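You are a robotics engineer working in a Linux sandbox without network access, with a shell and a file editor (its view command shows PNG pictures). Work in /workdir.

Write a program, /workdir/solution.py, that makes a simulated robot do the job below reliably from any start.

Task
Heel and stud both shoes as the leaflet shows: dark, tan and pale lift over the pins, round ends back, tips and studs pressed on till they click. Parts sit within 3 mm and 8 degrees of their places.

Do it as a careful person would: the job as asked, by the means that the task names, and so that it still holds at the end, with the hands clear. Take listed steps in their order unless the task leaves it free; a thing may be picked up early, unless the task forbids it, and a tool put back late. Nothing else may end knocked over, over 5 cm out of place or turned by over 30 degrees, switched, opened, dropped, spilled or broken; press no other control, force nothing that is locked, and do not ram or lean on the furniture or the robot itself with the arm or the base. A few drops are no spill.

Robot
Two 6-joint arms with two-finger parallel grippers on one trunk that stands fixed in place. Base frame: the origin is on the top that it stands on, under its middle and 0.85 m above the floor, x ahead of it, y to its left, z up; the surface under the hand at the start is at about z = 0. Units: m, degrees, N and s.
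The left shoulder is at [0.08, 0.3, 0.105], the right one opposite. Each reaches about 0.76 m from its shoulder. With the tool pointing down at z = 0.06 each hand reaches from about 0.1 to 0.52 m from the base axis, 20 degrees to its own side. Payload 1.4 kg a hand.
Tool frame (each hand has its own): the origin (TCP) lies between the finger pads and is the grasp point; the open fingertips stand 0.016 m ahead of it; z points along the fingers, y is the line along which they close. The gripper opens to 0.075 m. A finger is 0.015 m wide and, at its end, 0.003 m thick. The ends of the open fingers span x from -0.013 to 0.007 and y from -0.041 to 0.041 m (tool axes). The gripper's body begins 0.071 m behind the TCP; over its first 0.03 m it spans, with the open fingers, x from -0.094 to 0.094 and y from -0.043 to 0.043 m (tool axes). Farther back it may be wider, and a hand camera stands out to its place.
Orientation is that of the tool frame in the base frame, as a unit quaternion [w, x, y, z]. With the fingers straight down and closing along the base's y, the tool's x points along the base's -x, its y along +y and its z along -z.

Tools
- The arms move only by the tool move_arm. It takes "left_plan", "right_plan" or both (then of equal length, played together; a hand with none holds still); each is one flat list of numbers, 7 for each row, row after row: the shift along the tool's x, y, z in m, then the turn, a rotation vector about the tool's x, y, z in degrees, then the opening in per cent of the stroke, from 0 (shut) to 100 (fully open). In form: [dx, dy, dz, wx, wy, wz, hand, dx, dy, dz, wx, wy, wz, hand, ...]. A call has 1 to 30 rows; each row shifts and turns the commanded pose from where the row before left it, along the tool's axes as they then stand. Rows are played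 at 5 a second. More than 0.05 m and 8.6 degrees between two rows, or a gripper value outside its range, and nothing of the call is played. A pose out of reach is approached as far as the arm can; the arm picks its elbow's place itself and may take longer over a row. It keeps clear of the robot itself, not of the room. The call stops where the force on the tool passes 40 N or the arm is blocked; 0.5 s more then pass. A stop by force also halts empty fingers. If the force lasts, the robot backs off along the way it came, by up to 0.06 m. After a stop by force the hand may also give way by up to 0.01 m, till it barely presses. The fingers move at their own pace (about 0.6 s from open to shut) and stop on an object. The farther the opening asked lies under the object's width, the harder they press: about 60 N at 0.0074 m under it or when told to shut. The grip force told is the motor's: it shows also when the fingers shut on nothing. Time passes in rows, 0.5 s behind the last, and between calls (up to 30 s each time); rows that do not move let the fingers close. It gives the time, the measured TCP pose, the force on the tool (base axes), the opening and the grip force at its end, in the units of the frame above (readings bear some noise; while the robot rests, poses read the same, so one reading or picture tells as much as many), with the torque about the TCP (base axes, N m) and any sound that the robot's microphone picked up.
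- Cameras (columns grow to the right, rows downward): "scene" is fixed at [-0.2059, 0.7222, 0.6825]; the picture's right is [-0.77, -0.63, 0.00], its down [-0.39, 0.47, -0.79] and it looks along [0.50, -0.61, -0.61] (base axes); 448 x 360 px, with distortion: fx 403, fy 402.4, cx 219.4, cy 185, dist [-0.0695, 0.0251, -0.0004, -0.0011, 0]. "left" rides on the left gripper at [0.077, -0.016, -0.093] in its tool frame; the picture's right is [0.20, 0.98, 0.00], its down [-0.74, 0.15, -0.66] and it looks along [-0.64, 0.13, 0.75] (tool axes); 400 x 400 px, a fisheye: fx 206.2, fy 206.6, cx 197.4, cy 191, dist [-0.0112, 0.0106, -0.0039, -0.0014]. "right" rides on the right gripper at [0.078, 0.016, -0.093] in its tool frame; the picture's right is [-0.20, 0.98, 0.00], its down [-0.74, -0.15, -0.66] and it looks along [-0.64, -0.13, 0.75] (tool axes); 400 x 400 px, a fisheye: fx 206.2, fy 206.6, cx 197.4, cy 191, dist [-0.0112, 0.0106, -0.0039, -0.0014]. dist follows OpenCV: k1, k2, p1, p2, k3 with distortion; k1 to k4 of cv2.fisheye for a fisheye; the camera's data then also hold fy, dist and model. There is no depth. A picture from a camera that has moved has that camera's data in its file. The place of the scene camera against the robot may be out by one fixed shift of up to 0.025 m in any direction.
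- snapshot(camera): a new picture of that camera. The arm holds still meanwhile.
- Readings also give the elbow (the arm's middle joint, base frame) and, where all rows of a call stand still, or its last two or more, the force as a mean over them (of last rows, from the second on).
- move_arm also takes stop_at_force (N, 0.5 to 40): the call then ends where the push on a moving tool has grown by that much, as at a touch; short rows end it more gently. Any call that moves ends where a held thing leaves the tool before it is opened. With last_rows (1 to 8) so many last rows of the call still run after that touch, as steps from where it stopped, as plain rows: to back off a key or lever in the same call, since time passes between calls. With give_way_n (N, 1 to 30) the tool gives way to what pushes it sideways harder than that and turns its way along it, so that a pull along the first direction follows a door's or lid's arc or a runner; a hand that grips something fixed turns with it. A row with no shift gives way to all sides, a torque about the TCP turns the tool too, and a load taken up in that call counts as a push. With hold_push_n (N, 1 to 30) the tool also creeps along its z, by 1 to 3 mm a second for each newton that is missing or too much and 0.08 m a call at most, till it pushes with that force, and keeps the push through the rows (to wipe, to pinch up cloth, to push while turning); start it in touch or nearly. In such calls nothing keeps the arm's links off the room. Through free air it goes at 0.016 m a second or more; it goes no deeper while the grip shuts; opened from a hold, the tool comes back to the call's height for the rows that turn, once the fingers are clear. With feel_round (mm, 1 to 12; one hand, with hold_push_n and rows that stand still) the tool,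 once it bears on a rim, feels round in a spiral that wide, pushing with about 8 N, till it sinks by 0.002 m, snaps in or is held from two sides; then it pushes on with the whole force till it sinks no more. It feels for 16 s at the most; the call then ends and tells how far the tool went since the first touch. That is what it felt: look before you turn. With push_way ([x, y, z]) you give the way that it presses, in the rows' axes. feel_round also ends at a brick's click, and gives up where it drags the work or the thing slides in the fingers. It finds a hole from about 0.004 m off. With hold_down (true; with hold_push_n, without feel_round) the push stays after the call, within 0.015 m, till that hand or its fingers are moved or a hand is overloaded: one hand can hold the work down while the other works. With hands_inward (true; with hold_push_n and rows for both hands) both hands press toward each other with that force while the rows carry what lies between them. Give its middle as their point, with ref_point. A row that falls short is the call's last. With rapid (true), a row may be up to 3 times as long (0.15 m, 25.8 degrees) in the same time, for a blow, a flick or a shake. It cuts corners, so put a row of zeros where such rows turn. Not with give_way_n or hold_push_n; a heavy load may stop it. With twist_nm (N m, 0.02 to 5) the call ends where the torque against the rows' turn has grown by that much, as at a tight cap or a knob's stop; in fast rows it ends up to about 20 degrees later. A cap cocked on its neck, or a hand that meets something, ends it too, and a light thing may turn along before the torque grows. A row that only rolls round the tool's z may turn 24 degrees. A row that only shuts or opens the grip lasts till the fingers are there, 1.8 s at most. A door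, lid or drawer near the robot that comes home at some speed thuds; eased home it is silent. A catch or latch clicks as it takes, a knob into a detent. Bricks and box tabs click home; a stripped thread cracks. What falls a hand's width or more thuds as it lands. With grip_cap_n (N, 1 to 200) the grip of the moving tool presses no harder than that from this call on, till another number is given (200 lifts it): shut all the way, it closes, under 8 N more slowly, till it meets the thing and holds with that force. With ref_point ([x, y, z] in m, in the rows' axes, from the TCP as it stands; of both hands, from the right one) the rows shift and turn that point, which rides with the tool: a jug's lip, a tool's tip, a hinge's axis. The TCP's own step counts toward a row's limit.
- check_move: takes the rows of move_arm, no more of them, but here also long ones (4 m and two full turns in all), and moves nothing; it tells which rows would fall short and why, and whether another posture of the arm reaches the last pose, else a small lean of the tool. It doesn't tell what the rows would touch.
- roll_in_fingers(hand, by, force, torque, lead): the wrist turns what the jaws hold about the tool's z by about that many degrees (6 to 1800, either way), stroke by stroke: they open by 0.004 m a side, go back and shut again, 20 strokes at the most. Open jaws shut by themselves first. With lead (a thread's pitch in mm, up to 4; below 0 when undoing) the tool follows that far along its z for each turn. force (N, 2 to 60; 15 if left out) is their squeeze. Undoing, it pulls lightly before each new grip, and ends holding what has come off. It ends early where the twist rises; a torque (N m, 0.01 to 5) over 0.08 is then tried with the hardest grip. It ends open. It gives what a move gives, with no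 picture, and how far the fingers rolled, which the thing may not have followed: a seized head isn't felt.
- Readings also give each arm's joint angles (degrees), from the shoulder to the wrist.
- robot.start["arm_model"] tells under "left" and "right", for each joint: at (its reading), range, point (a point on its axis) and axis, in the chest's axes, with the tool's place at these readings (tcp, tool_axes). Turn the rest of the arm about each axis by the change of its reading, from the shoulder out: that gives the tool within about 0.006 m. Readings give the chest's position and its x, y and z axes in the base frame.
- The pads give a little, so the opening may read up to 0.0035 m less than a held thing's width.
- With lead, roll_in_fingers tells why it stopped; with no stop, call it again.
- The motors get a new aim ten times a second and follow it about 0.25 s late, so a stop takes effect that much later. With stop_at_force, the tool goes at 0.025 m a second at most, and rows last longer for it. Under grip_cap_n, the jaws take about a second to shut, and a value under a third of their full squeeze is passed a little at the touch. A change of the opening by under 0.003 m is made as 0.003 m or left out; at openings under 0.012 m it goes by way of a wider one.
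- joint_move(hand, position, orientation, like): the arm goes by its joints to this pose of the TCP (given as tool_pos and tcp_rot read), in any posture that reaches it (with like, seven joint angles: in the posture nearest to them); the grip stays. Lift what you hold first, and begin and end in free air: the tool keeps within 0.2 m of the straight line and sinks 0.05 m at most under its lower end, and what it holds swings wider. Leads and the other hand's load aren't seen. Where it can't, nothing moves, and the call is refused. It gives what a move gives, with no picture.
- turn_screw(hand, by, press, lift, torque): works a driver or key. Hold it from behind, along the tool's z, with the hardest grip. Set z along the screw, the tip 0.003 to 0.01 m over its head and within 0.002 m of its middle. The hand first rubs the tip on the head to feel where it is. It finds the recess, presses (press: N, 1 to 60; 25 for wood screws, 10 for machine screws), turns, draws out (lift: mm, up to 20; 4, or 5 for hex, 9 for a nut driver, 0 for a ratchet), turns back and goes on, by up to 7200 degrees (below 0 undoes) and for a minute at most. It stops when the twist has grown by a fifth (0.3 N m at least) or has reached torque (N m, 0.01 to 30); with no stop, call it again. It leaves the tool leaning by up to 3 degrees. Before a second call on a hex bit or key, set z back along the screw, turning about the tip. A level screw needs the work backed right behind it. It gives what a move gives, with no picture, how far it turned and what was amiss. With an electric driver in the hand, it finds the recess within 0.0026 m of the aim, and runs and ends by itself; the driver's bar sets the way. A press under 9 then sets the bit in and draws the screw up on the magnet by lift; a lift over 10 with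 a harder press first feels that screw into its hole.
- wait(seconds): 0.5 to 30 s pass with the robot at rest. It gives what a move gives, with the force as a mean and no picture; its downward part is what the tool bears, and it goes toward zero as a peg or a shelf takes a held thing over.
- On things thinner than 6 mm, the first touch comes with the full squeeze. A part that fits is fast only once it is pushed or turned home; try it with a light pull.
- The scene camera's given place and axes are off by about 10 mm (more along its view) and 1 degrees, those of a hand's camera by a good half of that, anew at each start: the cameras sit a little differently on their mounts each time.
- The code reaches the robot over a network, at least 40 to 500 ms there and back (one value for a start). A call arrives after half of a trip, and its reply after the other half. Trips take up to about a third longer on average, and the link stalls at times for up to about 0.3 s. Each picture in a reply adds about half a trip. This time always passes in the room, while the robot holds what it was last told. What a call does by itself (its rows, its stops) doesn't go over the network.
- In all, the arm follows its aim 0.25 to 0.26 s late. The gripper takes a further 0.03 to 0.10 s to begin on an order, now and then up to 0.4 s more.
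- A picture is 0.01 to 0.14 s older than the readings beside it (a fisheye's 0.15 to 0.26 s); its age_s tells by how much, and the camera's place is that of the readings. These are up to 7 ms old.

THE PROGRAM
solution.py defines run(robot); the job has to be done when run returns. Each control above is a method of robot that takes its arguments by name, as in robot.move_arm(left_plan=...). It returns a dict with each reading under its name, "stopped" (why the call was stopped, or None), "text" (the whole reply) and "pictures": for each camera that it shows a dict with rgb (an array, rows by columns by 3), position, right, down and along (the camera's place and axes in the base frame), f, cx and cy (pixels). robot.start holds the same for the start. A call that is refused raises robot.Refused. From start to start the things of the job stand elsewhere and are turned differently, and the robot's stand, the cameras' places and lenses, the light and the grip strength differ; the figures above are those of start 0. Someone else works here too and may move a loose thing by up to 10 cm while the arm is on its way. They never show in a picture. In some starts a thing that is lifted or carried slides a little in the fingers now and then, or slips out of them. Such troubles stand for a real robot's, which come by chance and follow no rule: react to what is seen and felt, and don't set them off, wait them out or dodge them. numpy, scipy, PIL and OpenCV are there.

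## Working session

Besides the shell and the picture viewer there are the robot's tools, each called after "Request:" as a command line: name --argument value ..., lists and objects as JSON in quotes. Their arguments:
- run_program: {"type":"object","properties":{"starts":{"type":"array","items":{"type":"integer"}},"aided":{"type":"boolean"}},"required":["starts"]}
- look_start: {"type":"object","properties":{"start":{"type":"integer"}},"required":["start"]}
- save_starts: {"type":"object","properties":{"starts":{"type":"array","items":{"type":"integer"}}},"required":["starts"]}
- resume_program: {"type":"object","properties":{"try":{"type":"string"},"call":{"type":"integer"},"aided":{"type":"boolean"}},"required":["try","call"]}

Start 0 reads:
clock: 0.0
left_tool_pos: [0.3979, 0.2953, 0.1296]
left_tcp_rot: [-0.003, 0.0, 1.0, -0.004]
left_force: [0.4, 0.6, -0.4]
left_moment: [-0.01, 0.04, 0.02]
left_opening: 0.0749
left_grasp_force: 0.0
left_joint angles: [0.5, 25.2, 0.0, 72.8, 82.4, 89.5, 0.5]
left_elbow: [0.1921, 0.299, 0.3441]
right_tool_pos: [0.3964, -0.2952, 0.1316]
right_tcp_rot: [-0.004, 0.001, 1.0, 0.003]
right_force: [-0.9, 0.2, -1.1]
right_moment: [0.0, 0.02, -0.03]
right_opening: 0.0749
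right_grasp_force: 0.1
right_joint angles: [0.5, 25.0, 0.0, 72.6, 82.9, 89.6, 0.6]
right_elbow: [0.1919, -0.2991, 0.344]
chest position: [-0.0002, 0.0001, 0.105]
chest axes: [[1.0, 0.0, 0.0], [0.0, 1.0, 0.0], [0.0, 0.0, 1.0]]
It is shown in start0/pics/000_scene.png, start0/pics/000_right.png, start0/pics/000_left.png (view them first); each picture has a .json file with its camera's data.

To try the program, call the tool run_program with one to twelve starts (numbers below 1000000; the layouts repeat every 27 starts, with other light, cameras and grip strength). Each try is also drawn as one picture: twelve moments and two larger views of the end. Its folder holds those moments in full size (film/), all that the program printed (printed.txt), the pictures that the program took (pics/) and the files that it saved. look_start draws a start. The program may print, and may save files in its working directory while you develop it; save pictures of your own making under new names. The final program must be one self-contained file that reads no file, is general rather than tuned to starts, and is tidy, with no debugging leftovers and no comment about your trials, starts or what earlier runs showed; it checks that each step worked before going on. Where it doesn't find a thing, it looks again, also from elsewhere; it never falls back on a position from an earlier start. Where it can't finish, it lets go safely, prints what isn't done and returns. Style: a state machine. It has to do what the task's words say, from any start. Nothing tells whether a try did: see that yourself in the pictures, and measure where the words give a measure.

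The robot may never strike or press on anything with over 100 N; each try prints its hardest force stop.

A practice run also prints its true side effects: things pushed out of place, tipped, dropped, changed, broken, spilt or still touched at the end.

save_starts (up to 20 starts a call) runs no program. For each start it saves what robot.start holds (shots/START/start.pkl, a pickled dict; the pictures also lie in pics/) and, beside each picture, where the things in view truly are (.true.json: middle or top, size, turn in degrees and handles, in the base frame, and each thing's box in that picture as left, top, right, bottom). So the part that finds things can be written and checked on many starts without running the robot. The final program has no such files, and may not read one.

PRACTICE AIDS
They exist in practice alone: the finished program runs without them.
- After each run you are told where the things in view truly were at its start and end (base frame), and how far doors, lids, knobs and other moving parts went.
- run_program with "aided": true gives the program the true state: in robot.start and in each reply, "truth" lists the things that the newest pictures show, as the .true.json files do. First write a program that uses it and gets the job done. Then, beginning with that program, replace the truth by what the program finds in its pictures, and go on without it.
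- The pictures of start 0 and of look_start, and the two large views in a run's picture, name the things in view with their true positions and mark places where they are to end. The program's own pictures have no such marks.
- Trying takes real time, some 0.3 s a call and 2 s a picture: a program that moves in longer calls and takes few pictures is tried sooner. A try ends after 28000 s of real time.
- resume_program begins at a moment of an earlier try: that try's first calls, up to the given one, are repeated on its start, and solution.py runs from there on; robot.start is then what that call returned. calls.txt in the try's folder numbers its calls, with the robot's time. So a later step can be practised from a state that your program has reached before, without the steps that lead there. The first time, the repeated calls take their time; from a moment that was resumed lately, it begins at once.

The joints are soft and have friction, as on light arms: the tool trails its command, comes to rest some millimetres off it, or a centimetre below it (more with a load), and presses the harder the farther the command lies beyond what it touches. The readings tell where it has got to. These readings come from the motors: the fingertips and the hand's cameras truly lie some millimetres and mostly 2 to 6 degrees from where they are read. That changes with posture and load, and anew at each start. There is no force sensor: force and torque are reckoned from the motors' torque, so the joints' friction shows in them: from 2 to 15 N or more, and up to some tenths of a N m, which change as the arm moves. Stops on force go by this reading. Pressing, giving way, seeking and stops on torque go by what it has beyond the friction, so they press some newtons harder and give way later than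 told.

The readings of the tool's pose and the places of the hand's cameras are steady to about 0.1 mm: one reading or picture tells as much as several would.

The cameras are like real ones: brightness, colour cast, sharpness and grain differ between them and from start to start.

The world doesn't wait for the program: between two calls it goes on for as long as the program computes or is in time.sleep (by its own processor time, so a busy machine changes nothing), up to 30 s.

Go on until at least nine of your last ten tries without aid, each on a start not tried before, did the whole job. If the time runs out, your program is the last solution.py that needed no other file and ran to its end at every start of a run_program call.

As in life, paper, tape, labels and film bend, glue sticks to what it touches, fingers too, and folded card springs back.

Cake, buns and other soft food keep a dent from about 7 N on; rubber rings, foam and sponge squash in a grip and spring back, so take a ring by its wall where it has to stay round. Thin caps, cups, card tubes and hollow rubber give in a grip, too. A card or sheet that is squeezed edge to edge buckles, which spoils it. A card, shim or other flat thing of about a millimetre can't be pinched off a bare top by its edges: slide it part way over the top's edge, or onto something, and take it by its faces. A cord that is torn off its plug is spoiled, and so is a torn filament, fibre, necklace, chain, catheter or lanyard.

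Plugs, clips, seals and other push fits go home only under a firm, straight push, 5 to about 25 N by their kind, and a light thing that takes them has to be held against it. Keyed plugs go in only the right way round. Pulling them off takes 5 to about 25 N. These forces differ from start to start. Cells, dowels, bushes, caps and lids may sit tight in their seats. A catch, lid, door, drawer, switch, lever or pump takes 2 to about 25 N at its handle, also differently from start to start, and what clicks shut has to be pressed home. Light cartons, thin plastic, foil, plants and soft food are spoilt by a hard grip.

```bash
cd /workdir; ls -laR . | head -50; cat start0/pics/*.json; nproc; free -g; python3 -c "import sys, cv2, numpy, scipy; print(sys.version, cv2.__version__, numpy.__version__, scipy.__version__)"
```

```text
.:
total 16
drwxr-xr-x  4 agent agent 4096 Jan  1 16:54 .
drwxr-xr-x 22 root  root  4096 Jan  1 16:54 ..
drwxr-xr-x  2 agent agent 4096 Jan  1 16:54 pics
drwxr-xr-x  3 agent agent 4096 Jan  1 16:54 start0

./pics:
total 8
drwxr-xr-x 2 agent agent 4096 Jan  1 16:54 .
drwxr-xr-x 4 agent agent 4096 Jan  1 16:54 ..

./start0:
total 12
drwxr-xr-x 3 agent agent 4096 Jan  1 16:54 .
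drwxr-xr-x 4 agent agent 4096 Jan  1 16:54 ..
drwxr-xr-x 2 agent agent 4096 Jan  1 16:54 pics

./start0/pics:
total 776
drwxr-xr-x 2 agent agent   4096 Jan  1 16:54 .
drwxr-xr-x 3 agent agent   4096 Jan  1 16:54 ..
-rw-r--r-- 1 agent agent    276 Jan  1  1970 000_left.json
-rw-r--r-- 1 agent agent 257731 Jan  1  1970 000_left.png
-rw-r--r-- 1 agent agent    278 Jan  1  1970 000_right.json
-rw-r--r-- 1 agent agent 234013 Jan  1  1970 000_right.png
-rw-r--r-- 1 agent agent    279 Jan  1  1970 000_scene.json
-rw-r--r-- 1 agent agent 277229 Jan  1  1970 000_scene.png
{"position": [0.321, 0.2806, 0.2239], "right": [-0.2034, 0.9791, -0.0065], "down": [0.7422, 0.1584, 0.6512], "along": [0.6386, 0.1276, -0.7589], "f": 206.2, "cx": 197.4, "cy": 191.0, "fy": 206.6, "dist": [-0.0112, 0.0106, -0.0039, -0.0014], "model": "fisheye", "age_s": 0.232}{"position": [0.3197, -0.2804, 0.2263], "right": [0.2046, 0.9788, 0.0055], "down": [0.7435, -0.1591, 0.6495], "along": [0.6367, -0.1288, -0.7603], "f": 206.2, "cx": 197.4, "cy": 191.0, "fy": 206.6, "dist": [-0.0112, 0.0106, -0.0039, -0.0014], "model": "fisheye", "age_s": 0.234}{"position": [-0.2059, 0.7222, 0.6825], "right": [-0.7739, -0.6333, 0.0], "down": [-0.386, 0.4717, -0.7928], "along": [0.5021, -0.6135, -0.6095], "f": 403.0, "cx": 219.4, "cy": 185.0, "fy": 402.4, "dist": [-0.0695, 0.0251, -0.0004, -0.0011, 0], "model": "radial", "age_s": 0.069}2
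               total        used        free      shared  buff/cache   available
Mem:               3           0           3           0           0           3
Swap:              0           0           0
3.13.15 (main, Aug  5 2026, 12:25:43) [GCC 15.3.0] 4.12.0 2.3.5 1.16.1
```

View /workdir/start0/pics/000_scene.png

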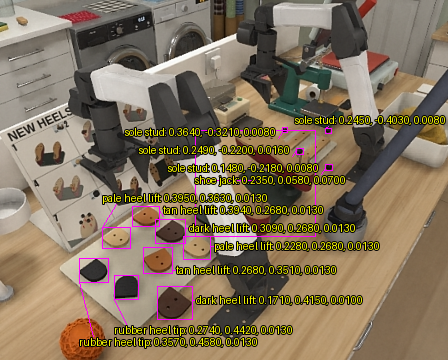

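View /workdir/start0/pics/000_right.png

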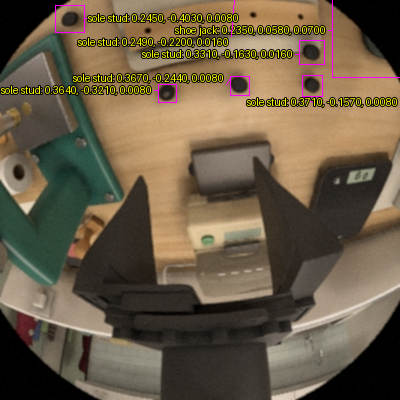

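View /workdir/start0/pics/000_left.png

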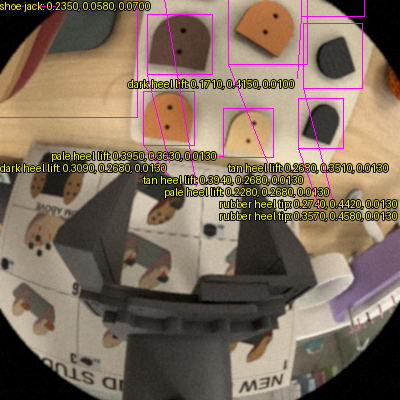

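Request:
save_starts --starts '[0,1,2,3,4,5,6,7,8,9,10,11,12,13]'

```text
shots/0: start.pkl, pics/000_scene.true.json, pics/000_right.true.json, pics/000_left.true.json
shots/1: start.pkl, pics/000_scene.true.json, pics/000_right.true.json, pics/000_left.true.json
shots/2: start.pkl, pics/000_scene.true.json, pics/000_right.true.json, pics/000_left.true.json
shots/3: start.pkl, pics/000_scene.true.json, pics/000_right.true.json, pics/000_left.true.json
shots/4: start.pkl, pics/000_scene.true.json, pics/000_right.true.json, pics/000_left.true.json
shots/5: start.pkl, pics/000_scene.true.json, pics/000_right.true.json, pics/000_left.true.json
shots/6: start.pkl, pics/000_scene.true.json, pics/000_right.true.json, pics/000_left.true.json
shots/7: start.pkl, pics/000_scene.true.json, pics/000_right.true.json, pics/000_left.true.json
shots/8: start.pkl, pics/000_scene.true.json, pics/000_right.true.json, pics/000_left.true.json
shots/9: start.pkl, pics/000_scene.true.json, pics/000_right.true.json, pics/000_left.true.json
shots/10: start.pkl, pics/000_scene.true.json, pics/000_right.true.json, pics/000_left.true.json
shots/11: start.pkl, pics/000_scene.true.json, pics/000_right.true.json, pics/000_left.true.json
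shots/12: start.pkl, pics/000_scene.true.json, pics/000_right.true.json, pics/000_left.true.json
shots/13: start.pkl, pics/000_scene.true.json, pics/000_right.true.json, pics/000_left.true.json
```

Request:
look_start --start 1

```text
clock: 0.0
left_tool_pos: [0.3964, 0.295, 0.1316]
left_tcp_rot: [-0.004, 0.0, 1.0, -0.004]
left_force: [-0.3, -0.1, 0.1]
left_moment: [-0.02, 0.04, 0.01]
left_opening: 0.075
left_grasp_force: 0.1
left_joint angles: [0.5, 25.1, 0.0, 72.4, 83.0, 89.5, 0.6]
left_elbow: [0.192, 0.299, 0.344]
right_tool_pos: [0.3964, -0.2955, 0.1289]
right_tcp_rot: [-0.004, 0.001, 1.0, 0.003]
right_force: [-0.6, 0.0, 0.4]
right_moment: [0.05, -0.03, 0.03]
right_opening: 0.075
right_grasp_force: 0.1
right_joint angles: [0.5, 25.0, 0.0, 73.2, 82.3, 89.6, 0.6]
right_elbow: [0.1911, -0.2991, 0.344]
chest position: [0.0001, -0.0, 0.1051]
chest axes: [[1.0, 0.0, 0.0], [0.0, 1.0, 0.0], [0.0, 0.0, 1.0]]
pictures: runs/002_start1/pics/000_scene.png, runs/002_start1/pics/000_right.png, runs/002_start1/pics/000_left.png
```

```bash
cd /workdir; ls shots/0 shots/0/pics runs runs/*; cat shots/0/pics/000_scene.true.json; echo; python3 -c "
import pickle
d=pickle.load(open('shots/0/start.pkl','rb'))
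for k,v in d.items():
    if k=='pictures':
        for c,p in v.items():
            print(c,{a:(b if a!='rgb' else b.shape) for a,b in p.items()})
    else: print(k,repr(v))
"
```

```text
runs:
002_start1

runs/002_start1:
pics

shots/0:
pics
start.pkl

shots/0/pics:
000_left.json
000_left.png
000_left.true.json
000_right.json
000_right.png
000_right.true.json
000_scene.json
000_scene.png
000_scene.true.json
{"time_s": 0.0, "things": [{"name": "shoe jack", "centre": [0.235, 0.058, 0.07], "size": [0.281, 0.235, 0.14], "yaw": -90.0, "tilt": 0, "foot_top_z": [0.0, 0.14], "box": [195, 130, 315, 236]}, {"name": "dark heel lift", "centre": [0.171, 0.415, 0.01], "size": [0.058, 0.057, 0.01], "yaw": -176.0, "tilt": 11, "foot_top_z": [0.0, 0.021], "box": [157, 286, 192, 319]}, {"name": "tan heel lift", "centre": [0.268, 0.351, 0.013], "size": [0.054, 0.055, 0.01], "yaw": -106.0, "tilt": 0, "foot_top_z": [0.008, 0.018], "box": [143, 247, 172, 273]}, {"name": "pale heel lift", "centre": [0.395, 0.363, 0.013], "size": [0.05, 0.053, 0.01], "yaw": -90.0, "tilt": 0, "foot_top_z": [0.008, 0.018], "box": [102, 227, 130, 248]}, {"name": "dark heel lift", "centre": [0.309, 0.268, 0.013], "size": [0.058, 0.057, 0.01], "yaw": -90.0, "tilt": 0, "foot_top_z": [0.008, 0.018], "box": [155, 219, 185, 243]}, {"name": "tan heel lift", "centre": [0.394, 0.268, 0.013], "size": [0.054, 0.055, 0.01], "yaw": -90.0, "tilt": 0, "foot_top_z": [0.008, 0.018], "box": [132, 206, 159, 226]}, {"name": "pale heel lift", "centre": [0.228, 0.268, 0.013], "size": [0.05, 0.053, 0.01], "yaw": -90.0, "tilt": 0, "foot_top_z": [0.008, 0.018], "box": [183, 236, 210, 259]}, {"name": "rubber heel tip", "centre": [0.274, 0.442, 0.013], "size": [0.047, 0.052, 0.009], "yaw": 44.0, "tilt": 0, "foot_top_z": [0.008, 0.017], "box":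 [114, 275, 138, 299]}, {"name": "sole stud", "centre": [0.249, -0.22, 0.016], "size": [0.018, 0.018, 0.016], "yaw": -133.0, "tilt": 0, "foot_top_z": [0.008, 0.024], "box": [296, 148, 303, 154]}, {"name": "sole stud", "centre": [0.148, -0.218, 0.008], "size": [0.018, 0.018, 0.016], "yaw": 173.0, "tilt": 180, "foot_top_z": [0.0, 0.016], "box": [325, 164, 332, 170]}, {"name": "sole stud", "centre": [0.371, -0.157, 0.008], "size": [0.018, 0.018, 0.016], "yaw": -109.0, "tilt": 0, "foot_top_z": [0.0, 0.016]}, {"name": "rubber heel tip", "centre": [0.357, 0.458, 0.013], "size": [0.047, 0.052, 0.009], "yaw": -90.0, "tilt": 0, "foot_top_z": [0.008, 0.017], "box": [79, 258, 108, 282]}, {"name": "sole stud", "centre": [0.364, -0.321, 0.008], "size": [0.018, 0.018, 0.016], "yaw": 48.0, "tilt": 180, "foot_top_z": [0.0, 0.016], "box": [282, 127, 287, 132]}, {"name": "sole stud", "centre": [0.367, -0.244, 0.008], "size": [0.018, 0.018, 0.016], "yaw": -81.0, "tilt": 0, "foot_top_z": [0.0, 0.016]}, {"name": "sole stud", "centre": [0.245, -0.403, 0.008], "size": [0.018, 0.018, 0.016], "yaw": -95.0, "tilt": 0, "foot_top_z": [0.0, 0.016], "box": [325, 128, 331, 133]}, {"name": "sole stud", "centre": [0.331, -0.163, 0.016], "size": [0.018, 0.018, 0.016], "yaw": 159.0, "tilt": 0, "foot_top_z": [0.008, 0.024]}]}
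stopped None
text 'clock: 0.0\nleft_tool_pos: [0.3979, 0.2953, 0.1296]\nleft_tcp_rot: [-0.003, 0.0, 1.0, -0.004]\nleft_force: [0.4, 0.6, -0.4]\nleft_moment: [-0.01, 0.04, 0.02]\nleft_opening: 0.0749\nleft_grasp_force: 0.0\nleft_joint angles: [0.5, 25.2, 0.0, 72.8, 82.4, 89.5, 0.5]\nleft_elbow: [0.1921, 0.299, 0.3441]\nright_tool_pos: [0.3964, -0.2952, 0.1316]\nright_tcp_rot: [-0.004, 0.001, 1.0, 0.003]\nright_force: [-0.9, 0.2, -1.1]\nright_moment: [0.0, 0.02, -0.03]\nright_opening: 0.0749\nright_grasp_force: 0.1\nright_joint angles: [0.5, 25.0, 0.0, 72.6, 82.9, 89.6, 0.6]\nright_elbow: [0.1919, -0.2991, 0.344]\nchest position: [-0.0002, 0.0001, 0.105]\nchest axes: [[1.0, 0.0, 0.0], [0.0, 1.0, 0.0], [0.0, 0.0, 1.0]]'
clock 0.0
left_tool_pos [0.3979, 0.2953, 0.1296]
left_tcp_rot [-0.003, 0.0, 1.0, -0.004]
left_force [0.4, 0.6, -0.4]
left_moment [-0.01, 0.04, 0.02]
left_opening 0.0749
left_grasp_force 0.0
left_joint angles [0.5, 25.2, 0.0, 72.8, 82.4, 89.5, 0.5]
left_elbow [0.1921, 0.299, 0.3441]
right_tool_pos [0.3964, -0.2952, 0.1316]
right_tcp_rot [-0.004, 0.001, 1.0, 0.003]
right_force [-0.9, 0.2, -1.1]
right_moment [0.0, 0.02, -0.03]
right_opening 0.0749
right_grasp_force 0.1
right_joint angles [0.5, 25.0, 0.0, 72.6, 82.9, 89.6, 0.6]
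right_elbow [0.1919, -0.2991, 0.344]
chest position [-0.0002, 0.0001, 0.105]
chest axes [[1.0, 0.0, 0.0], [0.0, 1.0, 0.0], [0.0, 0.0, 1.0]]
scene {'position': array([-0.2059,  0.7222,  0.6825]), 'right': array([-0.7739, -0.6333,  0.    ]), 'down': array([-0.386 ,  0.4717, -0.7928]), 'along': array([ 0.5021, -0.6135, -0.6095]), 'f': 403.0, 'cx': 219.4, 'cy': 185.0, 'fy': 402.4, 'dist': array([-0.0695,  0.0251, -0.0004, -0.0011,  0.    ]), 'model': 'radial', 'age_s': 0.069, 'rgb': (360, 448, 3)}
right {'position': array([ 0.3197, -0.2804,  0.2263]), 'right': array([0.2046, 0.9788, 0.0055]), 'down': array([ 0.7435, -0.1591,  0.6495]), 'along': array([ 0.6367, -0.1288, -0.7603]), 'f': 206.2, 'cx': 197.4, 'cy': 191.0, 'fy': 206.6, 'dist': array([-0.0112,  0.0106, -0.0039, -0.0014]), 'model': 'fisheye', 'age_s': 0.234, 'rgb': (400, 400, 3)}
left {'position': array([0.321 , 0.2806, 0.2239]), 'right': array([-0.2034,  0.9791, -0.0065]), 'down': array([0.7422, 0.1584, 0.6512]), 'along': array([ 0.6386,  0.1276, -0.7589]), 'f': 206.2, 'cx': 197.4, 'cy': 191.0, 'fy': 206.6, 'dist': array([-0.0112,  0.0106, -0.0039, -0.0014]), 'model': 'fisheye', 'age_s': 0.232, 'rgb': (400, 400, 3)}
arm_model {'left': {'at': [0.48, 25.15, 0.0, 72.76, 82.43, 89.54, 0.53], 'range': [[-148.0, 173.0], [-88.0, 118.0], [0.0, 0.0], [2.0, 175.0], [-88.0, 88.0], [2.0, 178.0], [-118.0, 118.0]], 'point': [[0.06, 0.3, -0.0409], [0.08, 0.2998, 0.0], [0.08, 0.2998, 0.0], [0.1922, 0.2989, 0.239], [0.4431, 0.2968, 0.2647], [0.4822, 0.2965, 0.1905], [0.4425, 0.2965, 0.1554]], 'axis': [[0.0, 0.0, -1.0], [0.0083, 1.0, 0.0], [0.0, 0.0, 0.0], [0.0083, 1.0, 0.0], [0.0083, 1.0, 0.0], [1.0, -0.0083, -0.0059], [0.006, 0.008, 1.0]], 'slides': [False, False, False, False, False, False, False], 'tcp': [0.3977, 0.2954, 0.0247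], 'tool_axes': [[-1.0, -0.0008, 0.006], [-0.0009, 1.0, -0.008], [-0.006, -0.008, -1.0]]}, 'right': {'at': [0.51, 25.0, 0.0, 72.56, 82.9, 89.6, 0.57], 'range': [[-148.0, 173.0], [-88.0, 118.0], [0.0, 0.0], [2.0, 175.0], [-88.0, 88.0], [2.0, 178.0], [-118.0, 118.0]], 'point': [[0.06, -0.3, -0.0409], [0.08, -0.2998, 0.0], [0.08, -0.2998, 0.0], [0.1916, -0.2988, 0.2393], [0.4423, -0.2965, 0.2665], [0.4812, -0.2962, 0.1922], [0.4415, -0.2963, 0.1572]], 'axis': [[0.0, 0.0, 1.0], [-0.009, 1.0, 0.0], [0.0, 0.0, 0.0], [-0.009, 1.0, 0.0], [-0.009, 1.0, 0.0], [-0.9999, -0.009, 0.0081], [-0.0081, 0.007, -0.9999]], 'slides': [False, False, False, False, False, False, False], 'tcp': [0.3964, -0.2954, 0.0266], 'tool_axes': [[-1.0, 0.0009, 0.0082], [0.001, 1.0, 0.007], [-0.0081, 0.007, -0.9999]]}}
```

```bash
cd /workdir; mkdir -p tmp; cat > up.py <<'E'
import sys,cv2
# usage: up.py in out scale [x0 y0 x1 y1]
im=cv2.imread(sys.argv[1]); s=float(sys.argv[3])
if len(sys.argv)>4:
    x0,y0,x1,y1=map(int,sys.argv[4:8]); im=im[y0:y1,x0:x1]
cv2.imwrite(sys.argv[2],cv2.resize(im,None,fx=s,fy=s,interpolation=cv2.INTER_CUBIC))
E
python3 up.py shots/0/pics/000_scene.png tmp/a.png 3; python3 up.py shots/1/pics/000_scene.png tmp/b.png 3
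```

```text
(no output)
```

View /workdir/tmp/a.png

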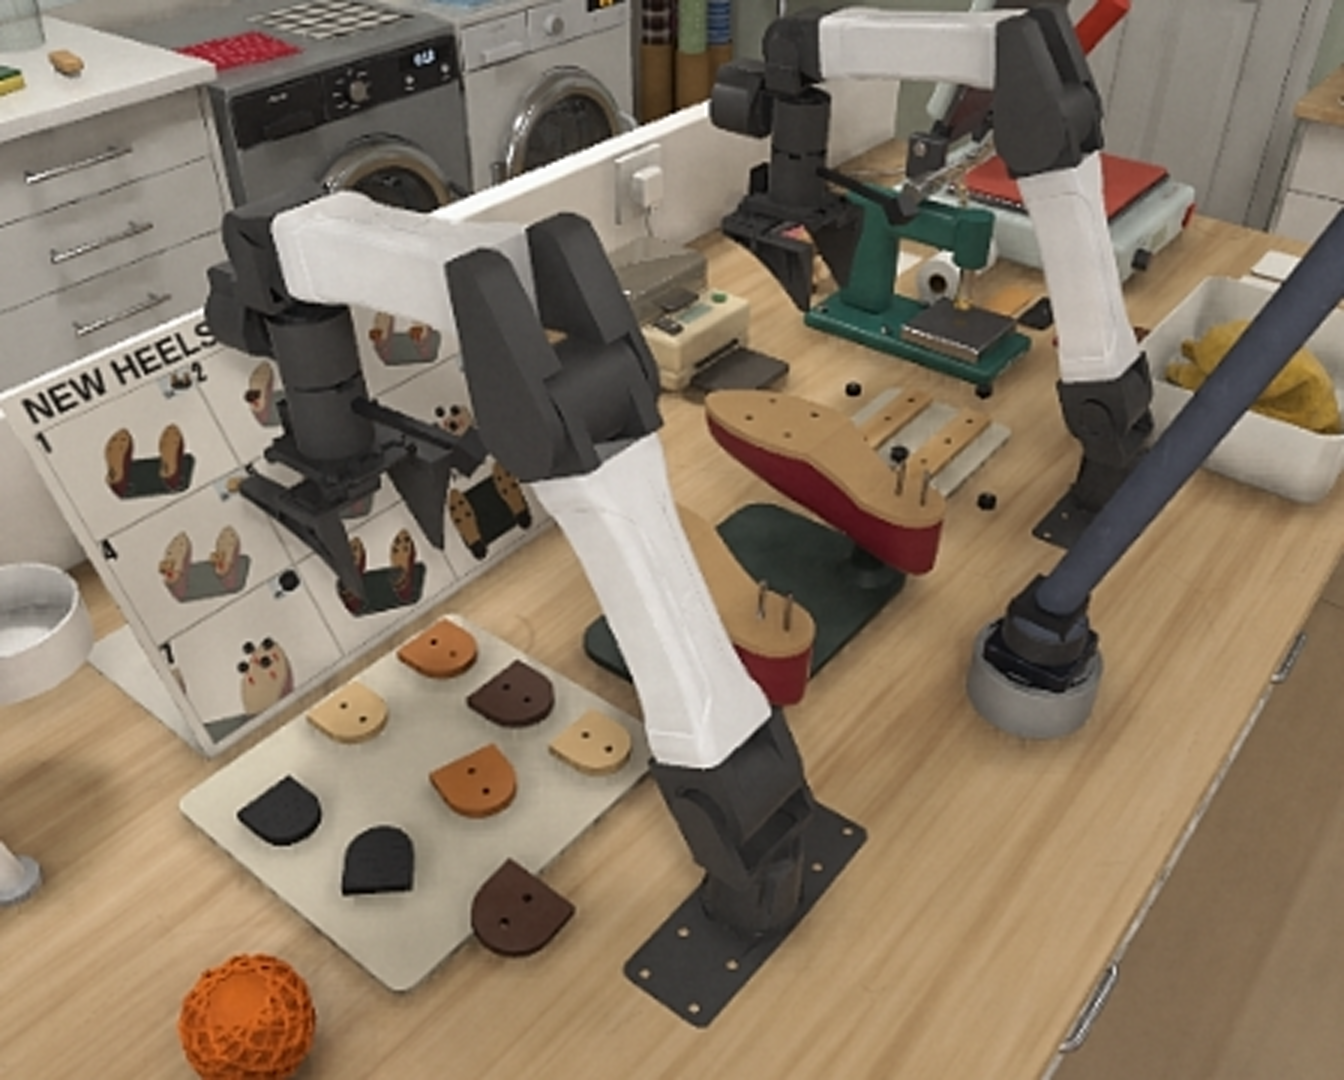

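View /workdir/tmp/b.png

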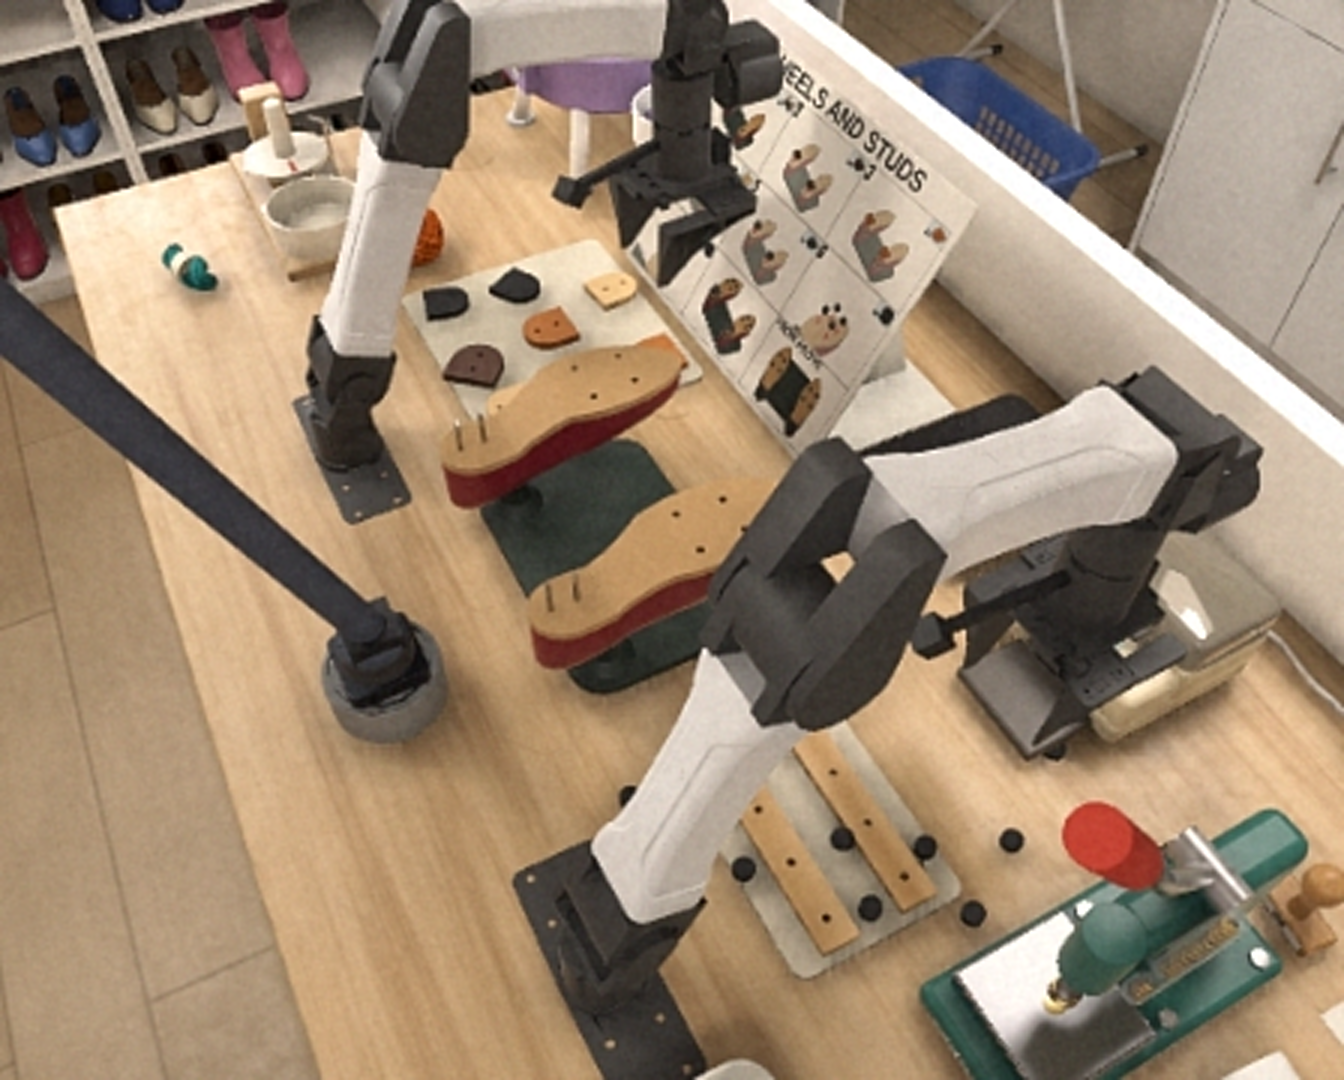

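```bash
cd /workdir; cat > summ.py <<'E'
import json,glob,pickle,sys
for s in map(int,sys.argv[1:]):
    d=pickle.load(open(f'shots/{s}/start.pkl','rb'))
    t=json.load(open(f'shots/{s}/pics/000_scene.true.json'))['things']
    print('==',s,d['pictures']['scene']['position'],d['left_tool_pos'],d['right_tool_pos'],d['chest position'], d['pictures']['left']['rgb'].shape,d['pictures']['left']['f'])
    for x in sorted(t,key=lambda x:x['name']):
        print('  ',x['name'],x['centre'],x['size'] if 'jack' in x['name'] else '',x['yaw'],x['tilt'],x['foot_top_z'])
E
python3 summ.py 1 2 3 4 5 6
python3 - <<'E'
import cv2,numpy as np
ims=[cv2.imread(f'shots/{s}/pics/000_scene.png') for s in range(2,14)]
print([i.shape for i in ims])
cv2.imwrite('tmp/a.png',np.vstack([np.hstack(ims[i*4:i*4+4]) for i in range(3)]))
E
```

```text
== 1 [-0.0443 -0.5697  0.8426] [0.3964, 0.295, 0.1316] [0.3964, -0.2955, 0.1289] [0.0001, -0.0, 0.1051] (400, 400, 3) 206.2
   dark heel lift [0.22, 0.346, 0.013]  138.0 0 [0.008, 0.018]
   dark heel lift [0.309, 0.268, 0.013]  -90.0 0 [0.008, 0.018]
   pale heel lift [0.408, 0.395, 0.013]  95.0 0 [0.008, 0.018]
   pale heel lift [0.228, 0.268, 0.013]  -90.0 0 [0.008, 0.018]
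   rubber heel tip [0.229, 0.462, 0.013]  77.0 0 [0.008, 0.017]
   rubber heel tip [0.312, 0.449, 0.013]  29.0 0 [0.008, 0.017]
   shoe jack [0.234, 0.044, 0.07] [0.281, 0.235, 0.14] -90.0 0 [0.0, 0.14]
   sole stud [0.185, -0.285, 0.016]  68.0 0 [0.008, 0.024]
   sole stud [0.267, -0.299, 0.015]  11.0 41 [0.003, 0.028]
   sole stud [0.137, -0.188, 0.008]  147.0 0 [0.0, 0.016]
   sole stud [0.318, -0.335, 0.016]  38.0 0 [0.008, 0.024]
   sole stud [0.253, -0.356, 0.016]  127.0 0 [0.008, 0.024]
   sole stud [0.385, -0.36, 0.008]  -87.0 0 [0.0, 0.016]
   sole stud [0.322, -0.394, 0.008]  -167.0 0 [0.0, 0.016]
   tan heel lift [0.311, 0.363, 0.013]  -90.0 0 [0.008, 0.018]
   tan heel lift [0.394, 0.268, 0.013]  -90.0 0 [0.008, 0.018]
== 2 [-0.4434 -0.7206  0.9527] [0.3944, 0.2956, 0.1239] [0.3987, -0.2956, 0.1156] [0.0001, -0.0, 0.105] (400, 400, 3) 206.2
   dark heel lift [0.174, 0.373, 0.005]  -152.0 0 [0.0, 0.01]
   dark heel lift [0.36, 0.268, 0.013]  -90.0 0 [0.008, 0.018]
   pale heel lift [0.446, 0.363, 0.013]  -90.0 0 [0.008, 0.018]
   pale heel lift [0.278, 0.268, 0.013]  -90.0 0 [0.008, 0.018]
   rubber heel tip [0.317, 0.458, 0.013]  -90.0 0 [0.008, 0.017]
   rubber heel tip [0.407, 0.458, 0.013]  -90.0 0 [0.008, 0.017]
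   shoe jack [0.278, 0.057, 0.07] [0.281, 0.235, 0.14] -87.0 0 [0.0, 0.14]
   sole stud [0.303, -0.252, 0.017]  -89.0 90 [0.005, 0.029]
   sole stud [0.303, -0.208, 0.017]  94.0 90 [0.005, 0.029]
   sole stud [0.42, -0.327, 0.008]  107.0 0 [0.0, 0.016]
   sole stud [0.407, -0.356, 0.008]  -153.0 180 [0.0, 0.016]
   sole stud [0.218, -0.15, 0.008]  126.0 0 [0.0, 0.016]
   sole stud [0.317, -0.41, 0.01]  -7.0 161 [-0.001, 0.02]
   sole stud [0.381, -0.404, 0.008]  -106.0 0 [0.0, 0.016]
   tan heel lift [0.361, 0.363, 0.013]  -90.0 0 [0.008, 0.018]
   tan heel lift [0.445, 0.268, 0.013]  -90.0 0 [0.008, 0.018]
== 3 [-0.137  -0.3931  0.9163] [0.3961, 0.2958, 0.1311] [0.3964, -0.2956, 0.1289] [-0.0002, 0.0001, 0.105] (400, 400, 3) 206.2
   dark heel lift [0.15, 0.358, 0.009]  -165.0 8 [-0.001, 0.019]
   dark heel lift [0.303, 0.274, 0.013]  -92.0 0 [0.008, 0.018]
   pale heel lift [0.389, 0.383, 0.013]  -64.0 0 [0.008, 0.018]
   pale heel lift [0.227, 0.258, 0.013]  103.0 0 [0.008, 0.018]
   rubber heel tip [0.165, 0.468, 0.009]  -51.0 10 [-0.002, 0.019]
   rubber heel tip [0.307, 0.466, 0.013]  60.0 0 [0.008, 0.017]
   shoe jack [0.235, 0.058, 0.07] [0.281, 0.235, 0.14] -90.0 0 [0.0, 0.14]
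   sole stud [0.221, -0.153, 0.008]  -109.0 180 [0.0, 0.016]
   sole stud [0.157, -0.198, 0.008]  151.0 0 [0.0, 0.016]
   sole stud [0.26, -0.191, 0.016]  -154.0 0 [0.008, 0.024]
   sole stud [0.22, -0.133, 0.008]  87.0 0 [0.0, 0.016]
   sole stud [0.372, -0.153, 0.008]  -114.0 0 [0.0, 0.016]
   sole stud [0.342, -0.328, 0.008]  -68.0 0 [0.0, 0.016]
   sole stud [0.25, -0.353, 0.016]  111.0 0 [0.008, 0.024]
   tan heel lift [0.308, 0.369, 0.013]  -92.0 0 [0.008, 0.018]
   tan heel lift [0.388, 0.271, 0.013]  -92.0 0 [0.008, 0.018]
== 4 [-0.4632  0.8783  0.8815] [0.3959, 0.2959, 0.1311] [0.3987, -0.2956, 0.1346] [0.0, -0.0, 0.105] (400, 400, 3) 206.2
   dark heel lift [0.175, 0.343, 0.011]  165.0 10 [0.0, 0.023]
   dark heel lift [0.31, 0.268, 0.013]  -90.0 0 [0.008, 0.018]
   pale heel lift [0.402, 0.34, 0.013]  -5.0 0 [0.008, 0.018]
   pale heel lift [0.228, 0.268, 0.013]  -90.0 0 [0.008, 0.018]
   rubber heel tip [0.19, 0.462, 0.013]  92.0 0 [0.008, 0.017]
   rubber heel tip [0.357, 0.458, 0.013]  -90.0 0 [0.008, 0.017]
   shoe jack [0.231, 0.053, 0.07] [0.281, 0.235, 0.14] -91.0 0 [0.0, 0.14]
   sole stud [0.152, -0.229, 0.008]  28.0 180 [0.0, 0.016]
   sole stud [0.183, -0.293, 0.016]  20.0 0 [0.008, 0.024]
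   sole stud [0.358, -0.199, 0.008]  -30.0 0 [0.0, 0.016]
   sole stud [0.277, -0.152, 0.009]  -177.0 90 [-0.001, 0.019]
   sole stud [0.169, -0.157, 0.008]  -168.0 0 [0.0, 0.016]
   sole stud [0.313, -0.252, 0.015]  -12.0 41 [0.003, 0.028]
   sole stud [0.257, -0.303, 0.017]  -94.0 90 [0.007, 0.027]
   tan heel lift [0.311, 0.363, 0.013]  -90.0 0 [0.008, 0.018]
   tan heel lift [0.394, 0.268, 0.013]  -90.0 0 [0.008, 0.018]
== 5 [-0.2461 -0.8531  0.8778] [0.3963, 0.2957, 0.1312] [0.3927, -0.2958, 0.1292] [0.0001, 0.0001, 0.1049] (400, 400, 3) 206.2
   dark heel lift [0.31, 0.268, 0.013]  -90.0 0 [0.008, 0.018]
[(360, 448, 3), (360, 448, 3), (360, 448, 3), (360, 448, 3), (360, 448, 3), (360, 448, 3), (360, 448, 3), (360, 448, 3), (360, 448, 3), (360, 448, 3), (360, 448, 3), (360, 448, 3)]Traceback (most recent call last):
  File "/workdir/summ.py", line 7, in <module>
    print('  ',x['name'],x['centre'],x['size'] if 'jack' in x['name'] else '',x['yaw'],x['tilt'],x['foot_top_z'])
                                                                              ~^^^^^^^
KeyError: 'yaw'
```

View /workdir/tmp/a.png

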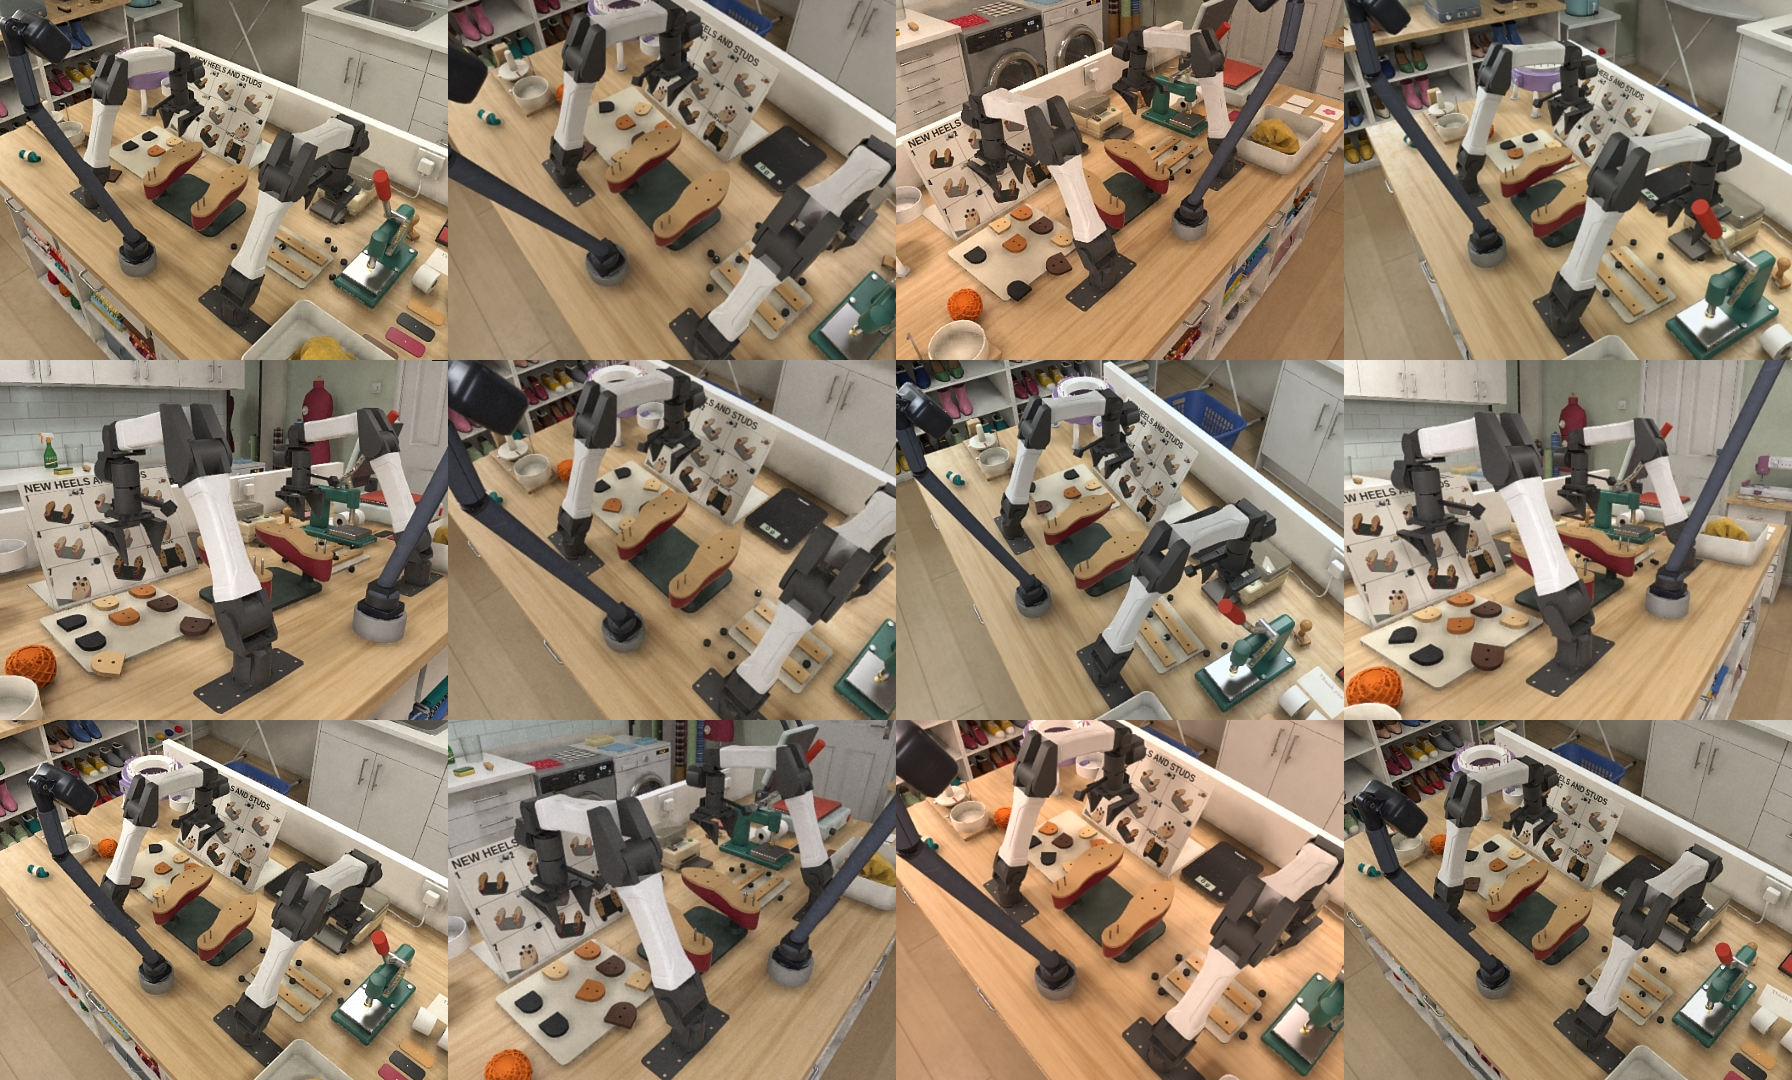

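Request:
save_starts --starts '[14,15,16,17,18,19,20,21,22,23,24,25,26]'

```text
shots/14: start.pkl, pics/000_scene.true.json, pics/000_right.true.json, pics/000_left.true.json
shots/15: start.pkl, pics/000_scene.true.json, pics/000_right.true.json, pics/000_left.true.json
shots/16: start.pkl, pics/000_scene.true.json, pics/000_right.true.json, pics/000_left.true.json
shots/17: start.pkl, pics/000_scene.true.json, pics/000_right.true.json, pics/000_left.true.json
shots/18: start.pkl, pics/000_scene.true.json, pics/000_right.true.json, pics/000_left.true.json
shots/19: start.pkl, pics/000_scene.true.json, pics/000_right.true.json, pics/000_left.true.json
shots/20: start.pkl, pics/000_scene.true.json, pics/000_right.true.json, pics/000_left.true.json
shots/21: start.pkl, pics/000_scene.true.json, pics/000_right.true.json, pics/000_left.true.json
shots/22: start.pkl, pics/000_scene.true.json, pics/000_right.true.json, pics/000_left.true.json
shots/23: start.pkl, pics/000_scene.true.json, pics/000_right.true.json, pics/000_left.true.json
shots/24: start.pkl, pics/000_scene.true.json, pics/000_right.true.json, pics/000_left.true.json
shots/25: start.pkl, pics/000_scene.true.json, pics/000_right.true.json, pics/000_left.true.json
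shots/26: start.pkl, pics/000_scene.true.json, pics/000_right.true.json, pics/000_left.true.json
```

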